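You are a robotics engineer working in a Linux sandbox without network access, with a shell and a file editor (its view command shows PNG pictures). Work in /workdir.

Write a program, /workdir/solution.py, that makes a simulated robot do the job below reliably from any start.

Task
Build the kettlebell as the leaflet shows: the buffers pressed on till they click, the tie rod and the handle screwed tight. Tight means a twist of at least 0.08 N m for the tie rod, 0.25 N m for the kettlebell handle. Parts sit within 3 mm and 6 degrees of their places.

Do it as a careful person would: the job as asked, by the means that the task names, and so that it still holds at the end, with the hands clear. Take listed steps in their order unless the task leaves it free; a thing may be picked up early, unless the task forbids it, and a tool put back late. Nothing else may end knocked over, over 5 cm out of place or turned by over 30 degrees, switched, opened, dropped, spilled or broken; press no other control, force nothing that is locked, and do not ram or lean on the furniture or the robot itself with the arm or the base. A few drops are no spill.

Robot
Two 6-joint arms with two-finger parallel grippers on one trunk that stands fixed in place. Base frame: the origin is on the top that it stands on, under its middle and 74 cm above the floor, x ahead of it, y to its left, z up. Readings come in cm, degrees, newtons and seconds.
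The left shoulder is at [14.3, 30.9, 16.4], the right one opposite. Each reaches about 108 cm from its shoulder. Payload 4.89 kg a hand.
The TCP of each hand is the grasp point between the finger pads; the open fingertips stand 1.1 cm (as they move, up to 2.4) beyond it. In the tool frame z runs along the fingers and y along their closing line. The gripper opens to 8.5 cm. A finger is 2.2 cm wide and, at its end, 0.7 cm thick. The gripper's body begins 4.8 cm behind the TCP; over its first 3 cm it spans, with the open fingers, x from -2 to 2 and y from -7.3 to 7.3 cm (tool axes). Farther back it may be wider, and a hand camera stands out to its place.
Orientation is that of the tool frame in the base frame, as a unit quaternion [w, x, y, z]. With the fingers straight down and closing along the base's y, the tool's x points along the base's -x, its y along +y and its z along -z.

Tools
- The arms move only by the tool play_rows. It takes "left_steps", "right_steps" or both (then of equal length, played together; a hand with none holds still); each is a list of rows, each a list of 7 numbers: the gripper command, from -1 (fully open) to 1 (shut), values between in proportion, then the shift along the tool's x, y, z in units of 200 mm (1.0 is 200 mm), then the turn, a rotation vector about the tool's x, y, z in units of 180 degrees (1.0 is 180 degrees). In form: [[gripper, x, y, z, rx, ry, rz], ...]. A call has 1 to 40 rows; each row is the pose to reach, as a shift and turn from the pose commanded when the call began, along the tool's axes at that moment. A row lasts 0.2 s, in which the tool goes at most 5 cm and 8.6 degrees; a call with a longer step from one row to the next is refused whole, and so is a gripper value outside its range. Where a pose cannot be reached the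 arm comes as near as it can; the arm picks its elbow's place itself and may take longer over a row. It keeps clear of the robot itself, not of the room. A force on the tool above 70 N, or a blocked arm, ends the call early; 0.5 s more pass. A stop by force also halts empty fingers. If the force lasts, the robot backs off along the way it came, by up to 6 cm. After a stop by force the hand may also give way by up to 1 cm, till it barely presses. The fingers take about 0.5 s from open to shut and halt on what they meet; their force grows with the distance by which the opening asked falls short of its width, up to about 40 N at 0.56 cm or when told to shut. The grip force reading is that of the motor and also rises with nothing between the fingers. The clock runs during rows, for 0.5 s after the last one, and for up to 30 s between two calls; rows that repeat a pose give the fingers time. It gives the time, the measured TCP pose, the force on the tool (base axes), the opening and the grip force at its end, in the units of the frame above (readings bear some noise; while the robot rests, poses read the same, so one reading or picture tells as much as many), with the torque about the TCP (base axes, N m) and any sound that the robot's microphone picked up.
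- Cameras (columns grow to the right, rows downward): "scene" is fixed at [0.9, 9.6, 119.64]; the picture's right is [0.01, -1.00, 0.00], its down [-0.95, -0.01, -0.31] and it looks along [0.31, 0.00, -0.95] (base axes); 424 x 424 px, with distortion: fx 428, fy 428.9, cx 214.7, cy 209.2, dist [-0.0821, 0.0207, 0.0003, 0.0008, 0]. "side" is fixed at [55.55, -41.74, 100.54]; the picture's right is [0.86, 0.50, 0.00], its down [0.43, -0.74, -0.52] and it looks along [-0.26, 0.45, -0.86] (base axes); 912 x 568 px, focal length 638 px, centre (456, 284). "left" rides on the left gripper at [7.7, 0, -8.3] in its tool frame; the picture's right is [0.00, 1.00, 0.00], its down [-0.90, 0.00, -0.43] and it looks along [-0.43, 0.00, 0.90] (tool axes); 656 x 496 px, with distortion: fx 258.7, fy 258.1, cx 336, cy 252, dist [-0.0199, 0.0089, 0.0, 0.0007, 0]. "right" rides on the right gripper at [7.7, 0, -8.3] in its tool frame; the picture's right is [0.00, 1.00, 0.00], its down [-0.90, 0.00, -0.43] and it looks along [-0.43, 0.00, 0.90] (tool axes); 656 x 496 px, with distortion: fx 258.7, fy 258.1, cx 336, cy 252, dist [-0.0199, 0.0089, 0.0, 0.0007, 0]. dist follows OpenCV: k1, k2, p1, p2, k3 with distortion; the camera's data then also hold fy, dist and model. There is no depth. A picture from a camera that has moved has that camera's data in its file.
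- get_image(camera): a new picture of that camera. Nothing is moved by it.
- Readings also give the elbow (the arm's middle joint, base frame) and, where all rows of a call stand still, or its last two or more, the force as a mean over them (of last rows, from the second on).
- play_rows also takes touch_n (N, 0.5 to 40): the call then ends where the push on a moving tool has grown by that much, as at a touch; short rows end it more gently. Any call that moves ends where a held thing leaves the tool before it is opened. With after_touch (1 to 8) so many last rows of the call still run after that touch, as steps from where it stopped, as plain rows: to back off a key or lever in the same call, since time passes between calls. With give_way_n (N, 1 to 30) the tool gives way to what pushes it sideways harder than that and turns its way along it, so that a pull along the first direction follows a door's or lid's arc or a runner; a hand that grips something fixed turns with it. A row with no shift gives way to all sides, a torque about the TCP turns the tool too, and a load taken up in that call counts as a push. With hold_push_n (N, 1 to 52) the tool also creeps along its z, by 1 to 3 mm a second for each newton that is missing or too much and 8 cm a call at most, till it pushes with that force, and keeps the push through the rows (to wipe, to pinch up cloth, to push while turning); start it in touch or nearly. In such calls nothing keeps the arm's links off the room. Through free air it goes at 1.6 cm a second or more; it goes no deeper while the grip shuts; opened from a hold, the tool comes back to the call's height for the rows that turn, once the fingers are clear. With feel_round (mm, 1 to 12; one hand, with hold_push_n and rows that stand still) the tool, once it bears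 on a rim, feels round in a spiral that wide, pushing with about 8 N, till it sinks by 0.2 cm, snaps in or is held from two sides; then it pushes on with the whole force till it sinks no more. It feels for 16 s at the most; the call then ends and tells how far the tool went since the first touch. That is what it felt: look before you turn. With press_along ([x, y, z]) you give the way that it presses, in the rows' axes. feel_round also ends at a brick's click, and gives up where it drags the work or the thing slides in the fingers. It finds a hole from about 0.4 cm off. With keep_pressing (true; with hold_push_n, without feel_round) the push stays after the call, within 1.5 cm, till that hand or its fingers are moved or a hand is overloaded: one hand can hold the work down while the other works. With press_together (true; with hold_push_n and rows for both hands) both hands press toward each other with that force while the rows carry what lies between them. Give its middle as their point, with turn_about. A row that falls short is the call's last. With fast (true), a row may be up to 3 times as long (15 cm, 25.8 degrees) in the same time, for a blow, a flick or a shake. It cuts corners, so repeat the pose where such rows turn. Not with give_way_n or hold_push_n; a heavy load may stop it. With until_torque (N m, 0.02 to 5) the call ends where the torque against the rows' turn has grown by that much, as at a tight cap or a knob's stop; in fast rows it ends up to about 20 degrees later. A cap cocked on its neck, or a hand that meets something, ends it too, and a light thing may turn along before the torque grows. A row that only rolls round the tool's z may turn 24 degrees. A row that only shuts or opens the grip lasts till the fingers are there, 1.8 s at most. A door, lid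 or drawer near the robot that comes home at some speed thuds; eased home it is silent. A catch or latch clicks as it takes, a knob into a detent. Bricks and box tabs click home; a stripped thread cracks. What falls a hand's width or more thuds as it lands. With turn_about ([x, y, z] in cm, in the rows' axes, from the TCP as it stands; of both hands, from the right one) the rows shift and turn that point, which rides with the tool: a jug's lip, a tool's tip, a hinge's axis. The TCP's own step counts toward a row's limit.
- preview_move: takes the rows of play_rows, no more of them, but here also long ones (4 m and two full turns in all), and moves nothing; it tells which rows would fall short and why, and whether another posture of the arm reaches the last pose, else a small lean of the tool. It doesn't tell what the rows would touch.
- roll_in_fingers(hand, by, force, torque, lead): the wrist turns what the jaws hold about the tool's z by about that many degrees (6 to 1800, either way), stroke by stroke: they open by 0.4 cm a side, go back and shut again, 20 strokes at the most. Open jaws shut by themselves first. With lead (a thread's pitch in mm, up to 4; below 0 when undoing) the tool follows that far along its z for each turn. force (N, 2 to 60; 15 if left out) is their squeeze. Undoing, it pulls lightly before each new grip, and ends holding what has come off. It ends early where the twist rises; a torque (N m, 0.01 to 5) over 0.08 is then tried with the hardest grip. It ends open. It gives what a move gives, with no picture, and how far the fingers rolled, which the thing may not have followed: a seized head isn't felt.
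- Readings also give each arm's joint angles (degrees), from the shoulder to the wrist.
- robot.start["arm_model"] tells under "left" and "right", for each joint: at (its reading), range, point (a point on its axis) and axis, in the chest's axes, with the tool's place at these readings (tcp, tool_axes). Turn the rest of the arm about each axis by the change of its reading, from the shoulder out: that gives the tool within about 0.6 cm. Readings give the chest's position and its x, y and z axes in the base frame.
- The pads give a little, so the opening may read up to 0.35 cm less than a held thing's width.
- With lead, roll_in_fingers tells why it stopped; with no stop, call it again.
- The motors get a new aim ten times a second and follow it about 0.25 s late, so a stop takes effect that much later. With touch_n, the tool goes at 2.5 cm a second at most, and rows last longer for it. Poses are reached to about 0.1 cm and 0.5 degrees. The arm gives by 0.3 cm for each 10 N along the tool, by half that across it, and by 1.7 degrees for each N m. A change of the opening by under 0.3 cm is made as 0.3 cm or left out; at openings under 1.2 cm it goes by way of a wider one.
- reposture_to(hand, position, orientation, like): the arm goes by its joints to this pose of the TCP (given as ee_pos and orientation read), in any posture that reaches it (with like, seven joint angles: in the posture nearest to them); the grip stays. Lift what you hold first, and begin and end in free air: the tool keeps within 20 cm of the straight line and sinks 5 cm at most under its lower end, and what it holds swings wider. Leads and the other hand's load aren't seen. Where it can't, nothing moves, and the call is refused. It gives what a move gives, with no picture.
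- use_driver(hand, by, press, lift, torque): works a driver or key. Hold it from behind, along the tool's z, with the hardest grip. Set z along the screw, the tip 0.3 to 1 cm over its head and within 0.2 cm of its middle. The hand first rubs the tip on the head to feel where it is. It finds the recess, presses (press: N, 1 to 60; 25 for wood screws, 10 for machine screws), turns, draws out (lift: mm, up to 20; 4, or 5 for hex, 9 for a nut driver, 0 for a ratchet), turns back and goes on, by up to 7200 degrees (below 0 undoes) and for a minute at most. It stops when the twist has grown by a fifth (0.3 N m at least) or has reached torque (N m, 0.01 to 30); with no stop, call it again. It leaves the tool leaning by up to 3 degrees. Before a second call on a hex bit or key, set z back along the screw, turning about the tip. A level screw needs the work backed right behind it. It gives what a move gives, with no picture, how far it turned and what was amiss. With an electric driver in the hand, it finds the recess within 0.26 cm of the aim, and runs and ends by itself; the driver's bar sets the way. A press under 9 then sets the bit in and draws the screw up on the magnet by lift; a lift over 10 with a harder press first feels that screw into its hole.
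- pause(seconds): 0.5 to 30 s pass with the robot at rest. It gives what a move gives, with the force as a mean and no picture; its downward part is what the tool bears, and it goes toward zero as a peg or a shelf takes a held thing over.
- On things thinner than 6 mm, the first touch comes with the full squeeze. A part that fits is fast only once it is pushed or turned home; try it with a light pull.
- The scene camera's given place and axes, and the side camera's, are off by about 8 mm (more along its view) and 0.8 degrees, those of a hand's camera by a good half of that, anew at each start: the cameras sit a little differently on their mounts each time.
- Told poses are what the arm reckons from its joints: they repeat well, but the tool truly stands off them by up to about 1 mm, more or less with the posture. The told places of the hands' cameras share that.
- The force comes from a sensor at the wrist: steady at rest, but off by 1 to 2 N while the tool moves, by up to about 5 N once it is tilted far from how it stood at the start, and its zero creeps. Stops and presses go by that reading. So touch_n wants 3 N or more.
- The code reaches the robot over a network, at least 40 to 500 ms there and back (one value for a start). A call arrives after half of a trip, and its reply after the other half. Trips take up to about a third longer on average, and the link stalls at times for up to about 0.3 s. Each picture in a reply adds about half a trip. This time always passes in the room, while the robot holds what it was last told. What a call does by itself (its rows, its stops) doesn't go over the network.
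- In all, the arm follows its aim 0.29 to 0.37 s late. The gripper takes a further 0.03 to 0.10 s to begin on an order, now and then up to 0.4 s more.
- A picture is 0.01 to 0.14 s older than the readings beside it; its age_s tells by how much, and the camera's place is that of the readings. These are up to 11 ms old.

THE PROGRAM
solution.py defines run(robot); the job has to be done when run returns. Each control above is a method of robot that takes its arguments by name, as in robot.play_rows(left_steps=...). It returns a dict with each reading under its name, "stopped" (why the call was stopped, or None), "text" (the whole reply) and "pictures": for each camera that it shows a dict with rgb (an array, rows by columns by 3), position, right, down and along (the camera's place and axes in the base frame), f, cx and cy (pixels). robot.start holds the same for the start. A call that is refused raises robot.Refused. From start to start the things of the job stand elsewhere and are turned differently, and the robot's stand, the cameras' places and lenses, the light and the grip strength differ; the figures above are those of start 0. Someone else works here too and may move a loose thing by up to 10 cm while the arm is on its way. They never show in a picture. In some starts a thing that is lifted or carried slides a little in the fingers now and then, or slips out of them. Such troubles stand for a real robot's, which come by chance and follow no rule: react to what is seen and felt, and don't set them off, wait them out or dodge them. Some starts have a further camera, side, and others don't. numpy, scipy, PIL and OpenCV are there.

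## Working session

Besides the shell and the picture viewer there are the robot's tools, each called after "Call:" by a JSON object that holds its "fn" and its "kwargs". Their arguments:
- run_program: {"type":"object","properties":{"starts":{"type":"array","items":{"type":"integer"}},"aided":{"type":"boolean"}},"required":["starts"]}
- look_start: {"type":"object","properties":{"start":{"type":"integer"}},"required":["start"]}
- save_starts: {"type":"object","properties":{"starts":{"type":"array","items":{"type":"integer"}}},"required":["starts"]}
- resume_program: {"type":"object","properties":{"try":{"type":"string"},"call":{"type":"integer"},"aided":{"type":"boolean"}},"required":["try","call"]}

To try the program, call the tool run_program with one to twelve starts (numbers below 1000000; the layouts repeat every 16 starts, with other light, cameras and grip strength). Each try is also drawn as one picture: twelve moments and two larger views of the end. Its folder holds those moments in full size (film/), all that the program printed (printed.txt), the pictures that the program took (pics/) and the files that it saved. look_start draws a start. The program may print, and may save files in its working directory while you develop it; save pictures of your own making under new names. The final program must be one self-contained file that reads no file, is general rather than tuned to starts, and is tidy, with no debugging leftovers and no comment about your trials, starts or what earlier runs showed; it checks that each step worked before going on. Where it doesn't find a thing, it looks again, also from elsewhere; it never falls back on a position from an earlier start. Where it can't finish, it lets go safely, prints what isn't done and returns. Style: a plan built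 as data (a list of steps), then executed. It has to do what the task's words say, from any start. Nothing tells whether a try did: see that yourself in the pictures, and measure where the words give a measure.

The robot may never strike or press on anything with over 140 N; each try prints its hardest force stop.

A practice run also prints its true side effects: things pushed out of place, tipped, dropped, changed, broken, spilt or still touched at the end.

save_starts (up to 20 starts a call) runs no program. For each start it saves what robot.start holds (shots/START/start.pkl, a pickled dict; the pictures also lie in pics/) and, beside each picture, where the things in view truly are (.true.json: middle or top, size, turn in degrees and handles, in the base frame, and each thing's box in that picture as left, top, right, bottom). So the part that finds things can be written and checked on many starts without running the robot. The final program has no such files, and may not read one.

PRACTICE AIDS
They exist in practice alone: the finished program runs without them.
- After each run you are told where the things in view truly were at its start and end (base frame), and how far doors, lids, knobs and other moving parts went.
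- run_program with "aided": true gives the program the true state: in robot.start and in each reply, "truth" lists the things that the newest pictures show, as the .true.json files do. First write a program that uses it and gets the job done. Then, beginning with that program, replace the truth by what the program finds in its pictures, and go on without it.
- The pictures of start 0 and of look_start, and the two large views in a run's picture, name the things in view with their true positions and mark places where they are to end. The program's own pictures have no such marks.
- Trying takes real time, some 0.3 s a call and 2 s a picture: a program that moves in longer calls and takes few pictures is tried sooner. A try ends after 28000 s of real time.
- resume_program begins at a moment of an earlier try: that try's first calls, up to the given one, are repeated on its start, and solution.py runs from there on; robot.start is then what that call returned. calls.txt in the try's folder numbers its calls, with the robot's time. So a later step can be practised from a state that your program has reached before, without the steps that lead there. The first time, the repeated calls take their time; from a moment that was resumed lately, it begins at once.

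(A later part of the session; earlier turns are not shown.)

View /workdir/dev/a.png

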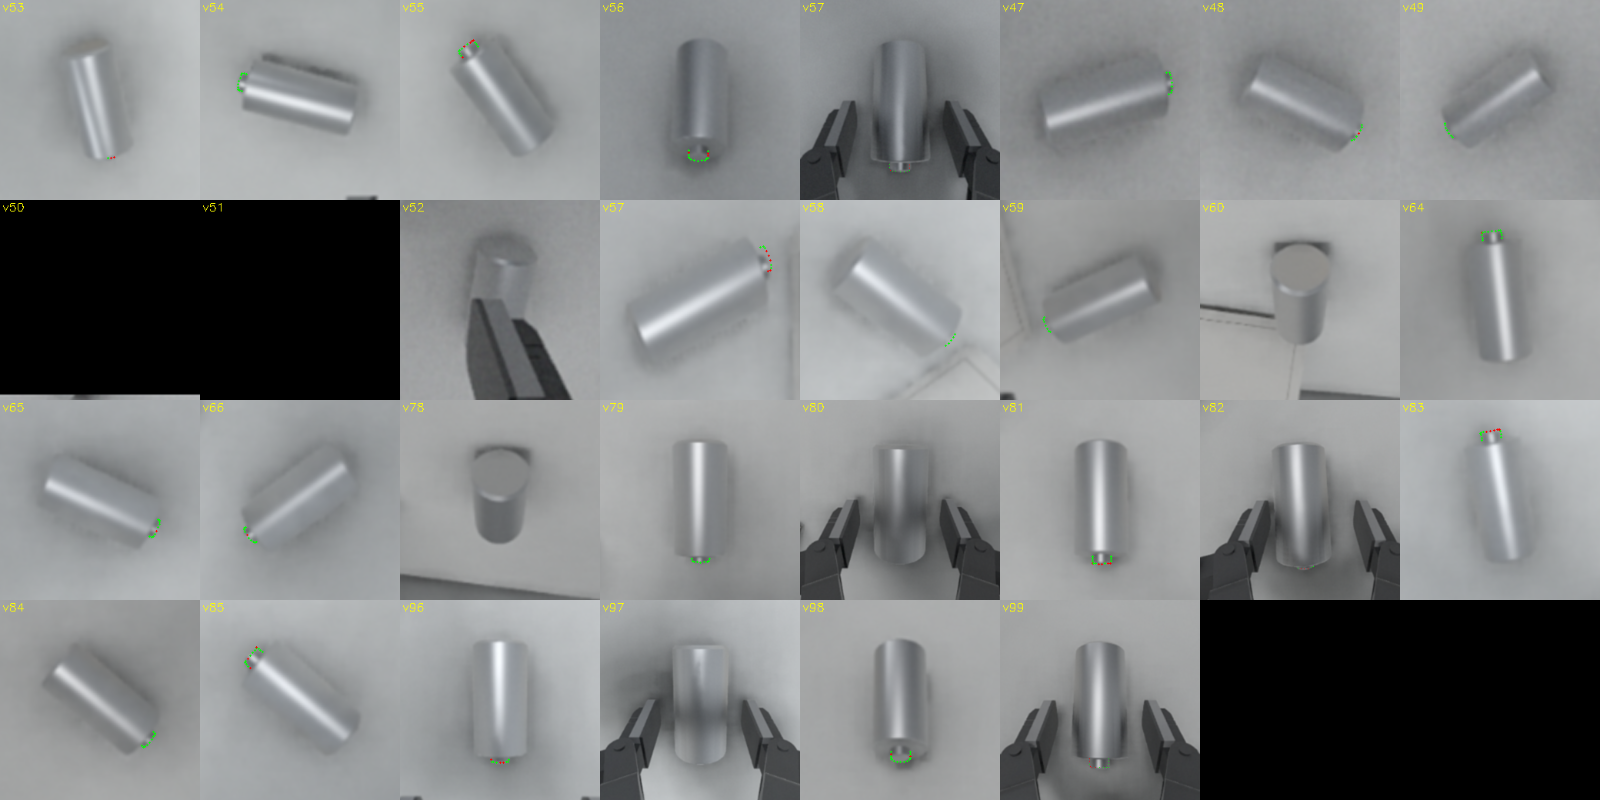

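```bash
cd /workdir/dev && grep -n "twist_handle\|until_torque" -A7 ../runs/019_start0/log.txt | tail -22 | cut -c1-220; grep -n "lead" -A1 ../runs/019_start0/log.txt | cut -c1-420; grep -n "start_handle" -A62 ../runs/019_start0/log.txt | tail -22 | cut -c1-200
```

```text
1094:#504 t1166 R 30r {'until_torque': 0.25} [28.86  9.76 26.57] y15.2 l0.3 w2.56 F[3.9 1.6 0.7] T[-0.31  0.09  0.04]  
1095-#505 t1167 R 2r  [28.75  9.75 26.58] y15.1 l0.3 w5.0 F[0.1 0.4 0.1] T[-0.1   0.01 -0.01]  
1096-#506 t1168 R 4r  [28.76  9.76 33.59] y15.1 l0.3 w5.0 F[-0.1 -0.2 -1. ] T[-0.01 -0.01 -0.01]  
1097-#507 t1172 R 12r  [28.74  9.69 33.64] y109.0 l0.0 w5.0 F[-0.2  0.5 -0.4] T[-0.12  0.   -0.02]  
1098-#508 t1175 R 12r  [28.8   9.73 33.65] y-164.9 l0.2 w5.0 F[-0.5  0.6 -0.3] T[-0.12 -0.06 -0.01]  
1099-#509 t1179 R 5r {'touch_n': 8} [28.79  9.75 26.64] y-165.1 l0.2 w5.0 F[-0.2  0.3  0.5] T[-0.07 -0.02  0.  ]  
1100-#510 t1180 R 2r  [28.78  9.76 26.67] y-165.1 l0.2 w2.56 F[-0.5  0.4  1.2] T[-0.05 -0.04 -0.01]  
1101:#511 t1187 R 30r {'until_torque': 0.25} [28.86  9.77 26.6 ] y15.1 l0.2 w2.56 F[-0.1  0.4  3.7] T[-0.1  -0.08  0.06]  
1102-#512 t1189 R 2r  [28.75  9.77 26.55] y15.1 l0.2 w5.0 F[-0.6  0.7  0.3] T[-0.14 -0.09 -0.01]  
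1103-#513 t1190 R 4r  [28.78  9.76 33.53] y15.1 l0.2 w5.0 F[-0.2  0.6 -0.6] T[-0.13 -0.03 -0.02]  
1104-#514 t1194 R 12r  [28.76  9.77 33.58] y109.0 l0.1 w5.0 F[ 0.  -0.1 -0.5] T[-0.03  0.01 -0.01]  
1105-#515 t1197 R 12r  [28.75  9.78 33.55] y-164.8 l0.2 w5.0 F[-0.4  0.7 -0.4] T[-0.14 -0.04  0.  ]  
1106-#516 t1201 R 5r {'touch_n': 8} [28.78  9.77 26.58] y-164.9 l0.1 w5.0 F[-0.7  0.4  0.6] T[-0.11 -0.1   0.01]  
1107-#517 t1202 R 2r  [28.78  9.76 26.61] y-164.9 l0.2 w2.56 F[-0.4 -0.1  1.4] T[-0.12 -0.03  0.01]  
1108:#518 t1204 R 30r {'until_torque': 0.25} [28.77  9.78 26.6 ] y170.4 l0.0 w2.56 F[-0.1  0.3  0.5] T[-0.11 -0.06 -0.26] stopped in row 5 (right hand): the torque grew by the amount asked; th 
1109-#519 t1206 R 2r  [28.77  9.78 26.6 ] y168.7 l0.0 w2.56 F[0.5 0.  0.3] T[-0.09  0.06  0.35]  
1110-#520 t1207 R 2r  [28.78  9.79 26.6 ] y165.7 l0.0 w2.56 F[-0.4 -0.6  0.8] T[-0.07 -0.05  0.38]  
1111-#521 t1208 R 2r  [28.78  9.79 26.6 ] y162.9 l0.0 w2.56 F[ 0.2  0.1 -0.3] T[-0.12  0.06  0.43]  
1112-#522 t1209 R 2r  [28.78  9.79 26.6 ] y160.0 l0.0 w2.56 F[-0.4  0.6  0.2] T[-0.03 -0.1   0.44]  
1113-#523 t1211 R 2r  [28.77  9.79 26.6 ] y159.1 l0.0 w5.0 F[-0.6  0.7 -0.4] T[-0.13 -0.07 -0.02]  
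1114-#524 t1212 R 4r  [28.76  9.8  33.65] y159.1 l0.0 w5.0 F[-0.3 -0.3 -0.1] T[ 0.   -0.03 -0.02]  
1115-> withdraw 
924:#408 t844 R 0r {'hand': 'right', 'by': 1080, 'force': 15, 'torque': 0.14, 'lead': 1.5} [28.81  9.75 15.13] y-98.6 l0.5 w2.4 F[0.1 0.4 0.1] T[-0.09  0.03  0.  ]  
925-   TEXT fingers rolled: 1040.0 | strokes: 7
926:#409 t905 R 0r {'hand': 'right', 'by': 1080, 'force': 15, 'torque': 0.14, 'lead': 1.5} [28.82  9.78 14.83] y-98.4 l0.7 w2.4 F[-0.1  0.3  0.3] T[-0.07 -0.01 -0.01]  
927-   TEXT fingers rolled: 900.0 | strokes: 6
928:#410 t939 R 0r {'hand': 'right', 'by': 1080, 'force': 15, 'torque': 0.14, 'lead': 1.5} [28.85  9.78 14.63] y87.7 l0.6 w2.4 F[0.1 0.9 0.5] T[-0.16  0.02 -0.02] the twist at the wrist rose to the torque asked for 
929-   TEXT fingers rolled: 224.0 | strokes: 4 | stopped: the twist at the wrist rose to the torque asked for
1045-  =  <[28.77  9.76  0.  ] yaw 11.0 lean 0.0> (0.0s)
1046-#467 t1051 R 2r  [28.84  9.77 30.33] y-164.8 l0.3 w2.56 F[-0.3  0.2 -5. ] T[-0.06 -0.03 -0.01]  
1047-> watch left [28.77  9.76 21.  ] -54.82
1048-  #468 t1055 L 13r  [56.88 11.86 49.86] y-84.5 l15.3 w4.96 F[ 0.5  0.8 -1.4] T[-0.14  0.03 -0.02]  
1049-  #469 t1058 L 14r  [34.74 19.6  33.82] y-9.7 l40.0 w4.96 F[-2.2  0.9  0. ] T[-0.11 -0.22  0.26]  
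1050-  #470 LOOK v108 left
1051-  NoWay left <[17.48  7.45 33.79] yaw 80.2 lean 140.0> there is no free way
1052-  NoWay left <[15.45  7.8  31.73] yaw 80.2 lean 130.0> there is no free way
1053-  #471 t1064 L 16r  [21.56 18.71 33.79] y60.3 l40.1 w4.96 F[-0.3  1.6 -1.2] T[-0.27 -0.12 -0.11]  
1054-  #472 LOOK v109 left
1055-  = [v108, v109]  (1.0s)
1056-adjust x[ 0.1  -0.02 -0.06  0.    0.    0.  ] sup 0.55 n[205 117]
1057-> measure_grip right [v108, v109] [ 0.1  -0.02 -0.06]
1058-  adjust x[ 0.01  0.02 -0.04 -0.3   0.15  0.01] sup 0.74 n[265 203]
1059-  adjust x[ 0.01  0.02 -0.04 -0.3   0.14  0.01] sup 0.74 n[265 202]
1060-  =  handle<[ 0.04  0.07 10.53] yaw -180.0 lean 179.7> (0.1s)
1061-#473 t1065 R 2r  [28.72  9.77 28.27] y-164.7 l0.3 w2.56 F[ 0.  0. -5.] T[-0.03  0.01  0.01]  
1062-#474 t1067 R 9r {'touch_n': 5} [28.79  9.77 26.89] y-164.8 l0.2 w2.56 F[ 0.4  0.4 -5.2] T[-0.13 -0.04 -0.01] stopped in row 8 (right hand): the force on the tool changed by as muc 
1063-#475 t1074 R 30r {'hold_push_n': 5} [28.84  9.77 26.81] y15.2 l0.5 w2.56 F[0.4 0.3 0.3] T[-0.09 -0.02  0.05]  
1064-> let_go right [ 0.    0.   15.75] -175.82
1065-  #476 t1076 R 2r  [28.84  9.77 26.8 ] y15.2 l0.3 w5.0 F[-0.4  0.2  0.6] T[-0.07 -0.05  0.  ]  
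1066-#477 t1078 R 4r  [28.73  9.7  33.72] y15.2 l0.2 w5.0 F[-0.6 -0.1 -0.2] T[-0.01 -0.08 -0.02]  
```

```bash
cd /workdir/dev && for r in 019_start3 019_start4; do grep -n "tighten_handle" -A70 ../runs/$r/log.txt | grep -v "0r\|NoWay" | tail -14 | cut -c1-220; grep "until_torque" ../runs/$r/log.txt | cut -c1-200; done; grep -n "press_buffer (1" -A48 ../runs/019_start4/log.txt | cut -c1-190 | tail -32
```

```text
1385-#632 t1560 L 5r {'touch_n': 8} [36.86 -6.68 26.68] y-20.9 l0.2 w4.99 F[-0.4 -0.3 -1. ] T[ 0.04 -0.04 -0.01]  
1386-#633 t1562 L 2r  [36.88 -6.64 26.71] y-20.9 l0.3 w2.57 F[-0.3  0.3  1.7] T[ 0.08 -0.05 -0.02]  
1388-#635 t1571 L 2r  [36.89 -6.64 26.63] y159.0 l0.2 w4.99 F[-0.4  0.  -0.9] T[-0.01 -0.04 -0.02]  
1389-#636 t1572 L 4r  [36.86 -6.65 33.58] y159.0 l0.2 w4.99 F[-0.5  0.3 -1.5] T[-0.03 -0.04 -0.04]  
1390-#637 t1576 L 12r  [36.86 -6.65 33.6 ] y-107.2 l0.1 w4.99 F[-0.2 -0.3 -0.9] T[ 0.03  0.   -0.02]  
1391-#638 t1579 L 12r  [36.87 -6.7  33.66] y-21.1 l0.1 w4.99 F[-0.3  0.2 -1.2] T[-0.04 -0.03 -0.02]  
1392-#639 t1583 L 5r {'touch_n': 8} [36.86 -6.7  26.59] y-21.1 l0.1 w4.99 F[-0.4  0.1 -0.5] T[-0.03 -0.03 -0.01]  
1393-#640 t1585 L 2r  [36.88 -6.65 26.62] y-21.1 l0.1 w2.57 F[ 0.2  1.4 -0.6] T[ 0.05 -0.09 -0.02]  
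1395-#642 t1588 L 2r  [36.88 -6.65 26.63] y-48.4 l0.1 w2.57 F[-0.2 -0.2 -0.2] T[0.14 0.12 0.33]  
1396-#643 t1589 L 2r  [36.88 -6.65 26.63] y-51.2 l0.2 w2.57 F[-1.  -0.3 -0.6] T[-0.04  0.02  0.36]  
1397-#644 t1591 L 2r  [36.88 -6.65 26.63] y-54.4 l0.0 w2.57 F[-0.7  0.  -0.7] T[-0.06 -0.09  0.42]  
1398-#645 t1592 L 2r  [36.88 -6.65 26.63] y-54.9 l0.0 w4.99 F[-0.6  0.  -0.9] T[-0.02 -0.06 -0.01]  
1399-#646 t1594 L 4r  [36.87 -6.65 33.65] y-54.9 l0.1 w4.99 F[-0.8  0.5 -1.4] T[-0.08 -0.07 -0.02]  
1400-> withdraw 
#606 t1479 L 30r {'until_torque': 0.25} [36.89 -6.67 26.59] y159.3 l0.0 w2.57 F[ 0.7  0.3 -0.9] T[-0.08 -0.24  0.03]  
#613 t1501 L 30r {'until_torque': 0.25} [36.88 -6.67 26.61] y159.0 l0.1 w2.57 F[ 1.5  3.1 -0.9] T[-0.09 -0.25  0.02]  
#620 t1524 L 30r {'until_torque': 0.25} [36.89 -6.64 26.56] y159.0 l0.3 w2.57 F[ 0.5  0.9 -1.1] T[-0.11 -0.22  0.03]  
#627 t1546 L 30r {'until_torque': 0.25} [36.85 -6.63 26.52] y159.0 l0.2 w2.57 F[-0.1  1.1 -0.9] T[ 0.   -0.05  0.02]  
#634 t1569 L 30r {'until_torque': 0.25} [36.89 -6.65 26.64] y159.1 l0.2 w2.57 F[1.5 2.9 2.1] T[0.   0.   0.09]  
#641 t1587 L 30r {'until_torque': 0.25} [36.88 -6.65 26.63] y-46.8 l0.1 w2.57 F[ 0.4  0.9 -0.5] T[ 0.   -0.05 -0.33] stopped in row 5 (left hand): the torque grew by the amount asked; the 
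971-#443 t1198 R 2r  [39.93  8.24 26.64] y64.0 l0.1 w2.56 F[ 0.3 -1.   0.6] T[ 0.11 -0.05  0.04]  
973-#445 t1207 R 2r  [39.92  8.22 26.57] y-116.1 l0.1 w5.0 F[-0.1  0.1  0. ] T[ 0.   -0.05  0.02]  
974-#446 t1209 R 4r  [39.82  8.27 33.58] y-116.1 l0.1 w5.0 F[ 0.  -0.2 -0.4] T[ 0.03 -0.01  0.01]  
975-#447 t1212 R 12r  [39.86  8.23 33.59] y-20.3 l0.1 w5.0 F[-0.2 -0.5  0.4] T[ 0.08 -0.05  0.01]  
976-#448 t1216 R 12r  [39.86  8.24 33.67] y64.1 l0.2 w5.0 F[ 0.  -0.3 -0.6] T[ 0.04 -0.03 -0.02]  
977-#449 t1220 R 5r {'touch_n': 8} [39.87  8.26 26.64] y64.1 l0.2 w5.0 F[-0.3 -0.3  0.3] T[ 0.03 -0.07  0.  ]  
978-#450 t1222 R 2r  [39.92  8.24 26.68] y64.1 l0.3 w2.56 F[ 0.4 -0.8  0.4] T[ 0.04 -0.06 -0.01]  
980-#452 t1226 R 2r  [39.94  8.19 26.65] y30.4 l0.2 w2.56 F[-0.4 -0.8  0.7] T[0.18 0.02 0.33]  
981-#453 t1227 R 2r  [39.94  8.19 26.65] y27.5 l0.2 w2.56 F[ 0.3 -0.6  0.6] T[0.05 0.01 0.37]  
982-#454 t1229 R 2r  [39.94  8.19 26.65] y24.8 l0.3 w2.56 F[ 0.4 -0.4  0.4] T[0.   0.07 0.37]  
983-#455 t1230 R 2r  [39.94  8.19 26.65] y21.8 l0.3 w2.56 F[ 0.4 -0.1  0. ] T[ 0.02 -0.08  0.43]  
984-#456 t1232 R 2r  [39.94  8.2  26.63] y21.1 l0.3 w5.0 F[-0.1 -0.2  0.1] T[ 0.01 -0.03  0.05]  
985-#457 t1234 R 4r  [39.9   8.21 33.65] y21.1 l0.3 w5.0 F[-0.3 -0.2  0. ] T[ 0.03 -0.07  0.02]  
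986-> withdraw 
#416 t1110 R 30r {'until_torque': 0.25} [39.88  8.18 26.55] y-115.4 l0.4 w2.56 F[ 2.9 -1.7  0. ] T[-0.13 -0.15  0.07]  
#423 t1133 R 30r {'until_torque': 0.25} [39.89  8.24 26.55] y-115.8 l0.2 w2.56 F[ 3.2 -3.6  0.4] T[0.14 0.02 0.03]  
#430 t1158 R 30r {'until_torque': 0.25} [39.87  8.22 26.58] y-115.9 l0.2 w2.56 F[ 3.5 -3.1 -0.1] T[0.08 0.08 0.07]  
#437 t1181 R 30r {'until_torque': 0.25} [39.89  8.23 26.57] y-116.1 l0.2 w2.56 F[ 2.7 -3.   0.2] T[ 0.09 -0.04  0.05]  
#444 t1205 R 30r {'until_torque': 0.25} [39.92  8.22 26.58] y-116.1 l0.1 w2.56 F[ 0.2 -0.3  0.1] T[-0.02 -0.07  0.03]  
#451 t1224 R 30r {'until_torque': 0.25} [39.93  8.2  26.65] y32.5 l0.2 w2.56 F[ 0.4 -0.9  0.4] T[ 0.08 -0.01 -0.26] stopped in row 6 (right hand): the torque grew by the amount asked; th 
471-      adjust x[-0.01  0.    0.    0.    0.    0.  ] sup 0.00 n[16  0]
472-      adjust x[0. 0. 0. 0. 0. 0.] sup 0.00 n[0 0]
473-      =  buffer<[ 14.85 -14.48   0.  ] yaw 0.0 lean 0.0> (0.0s)
474-    #213 t479 L 2r  [ 14.86 -14.58   2.68] y-150.1 l0.1 w1.96 F[-0.7 -1.3  1.1] T[ 0.22 -0.1   0.02]  
475-    #214 t481 L 6r  [ 14.9  -14.55  13.7 ] y-150.1 l0.1 w1.96 F[-0.1 -0.9 -0.2] T[ 0.14 -0.01  0.01]  
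476-    = left  (0.4s)
477-  #215 t485 L 13r  [40.41 12.25 17.44] y172.1 l0.5 w1.96 F[-0.7 -1.4  0.1] T[ 0.22 -0.1   0.02]  
478-  #216 LOOK v59 left
479-  > refind_base v59
480-    adjust x[ 0.08  0.02  0.    0.    0.   -0.48] sup 0.69 n[331 233]
481-    =  <[39.98  8.19  0.  ] yaw 21.7 lean 0.0> (0.0s)
482-  adjust x[-0.06  0.07  0.    0.    0.    0.  ] sup 0.50 n[36 22]
483-  > measure_grip left [v59]
484-    adjust x[ 0.02 -0.01  0.    0.01 -0.08  0.  ] sup 0.43 n[15 10]
485-    adjust x[ 0.01 -0.01  0.04  0.02 -0.86  0.  ] sup 0.43 n[15 10]
486-    =  buffer<[ 0.06 -0.02  2.68] yaw 29.9 lean 179.9> (0.0s)
487-  #217 t487 L 2r  [40.47 12.33 17.52] y172.1 l0.4 w1.96 F[-0.3 -1.9  0. ] T[ 0.28 -0.04  0.01]  
488-  = [left, <[40.51 12.32  9.3 ] yaw -38.2 lean 0.0>]  (0.6s)
489-> lower left <[40.51 12.32  9.3 ] yaw -38.2 lean 0.0> 4 0.42
490-  #218 t489 L 3r  [40.45 12.33 13.25] y171.7 l0.4 w2.32 F[-0.7 -1.   0.2] T[ 0.16 -0.1   0.01]  
491-  #219 LOOK v60 left
492-  > measure_grip left [v60]
493-    adjust x[-0.03 -0.06  0.01  0.06 -0.12  0.  ] sup 0.63 n[22 19]
494-    adjust x[-0.04 -0.06  0.03  0.05 -1.3   0.  ] sup 0.63 n[22 19]
495-    =  buffer<[ 0.02 -0.08  2.69] yaw 29.9 lean 179.8> (0.0s)
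496-  #220 t491 L 2r  [40.44 12.18 13.25] y171.7 l0.3 w2.4 F[-0.8 -0.8  0. ] T[ 0.13 -0.11  0.02]  
497-  #221 t493 L 7r {'touch_n': 4} [40.51 12.25 12.38] y171.7 l0.3 w2.4 F[-0.4 -0.9  0.4] T[ 0.14 -0.06  0.01] stopped in row 5 (left hand): the force on the tool changed by as much 
498-  =  height 0.39 (0.1s)
499-> press left
500-  #222 t495 L 4r  [40.51 12.26 12.07] y171.7 l0.4 w2.4 F[ 0.  -1.7  8. ] T[ 0.22 -0.13  0.01]  
501-  #223 t496 L 3r  [40.55 12.21 11.96] y171.7 l0.2 w2.4 F[-0.7  3.1 13.8] T[0.2  0.01 0.  ]  ['heard: snap']
502-  #224 t498 L 2r  [40.42 12.28 12.31] y171.7 l0.3 w2.4 F[ 0.2 -0.7 -5.4] T[ 0.07 -0.03 -0.01]  
```

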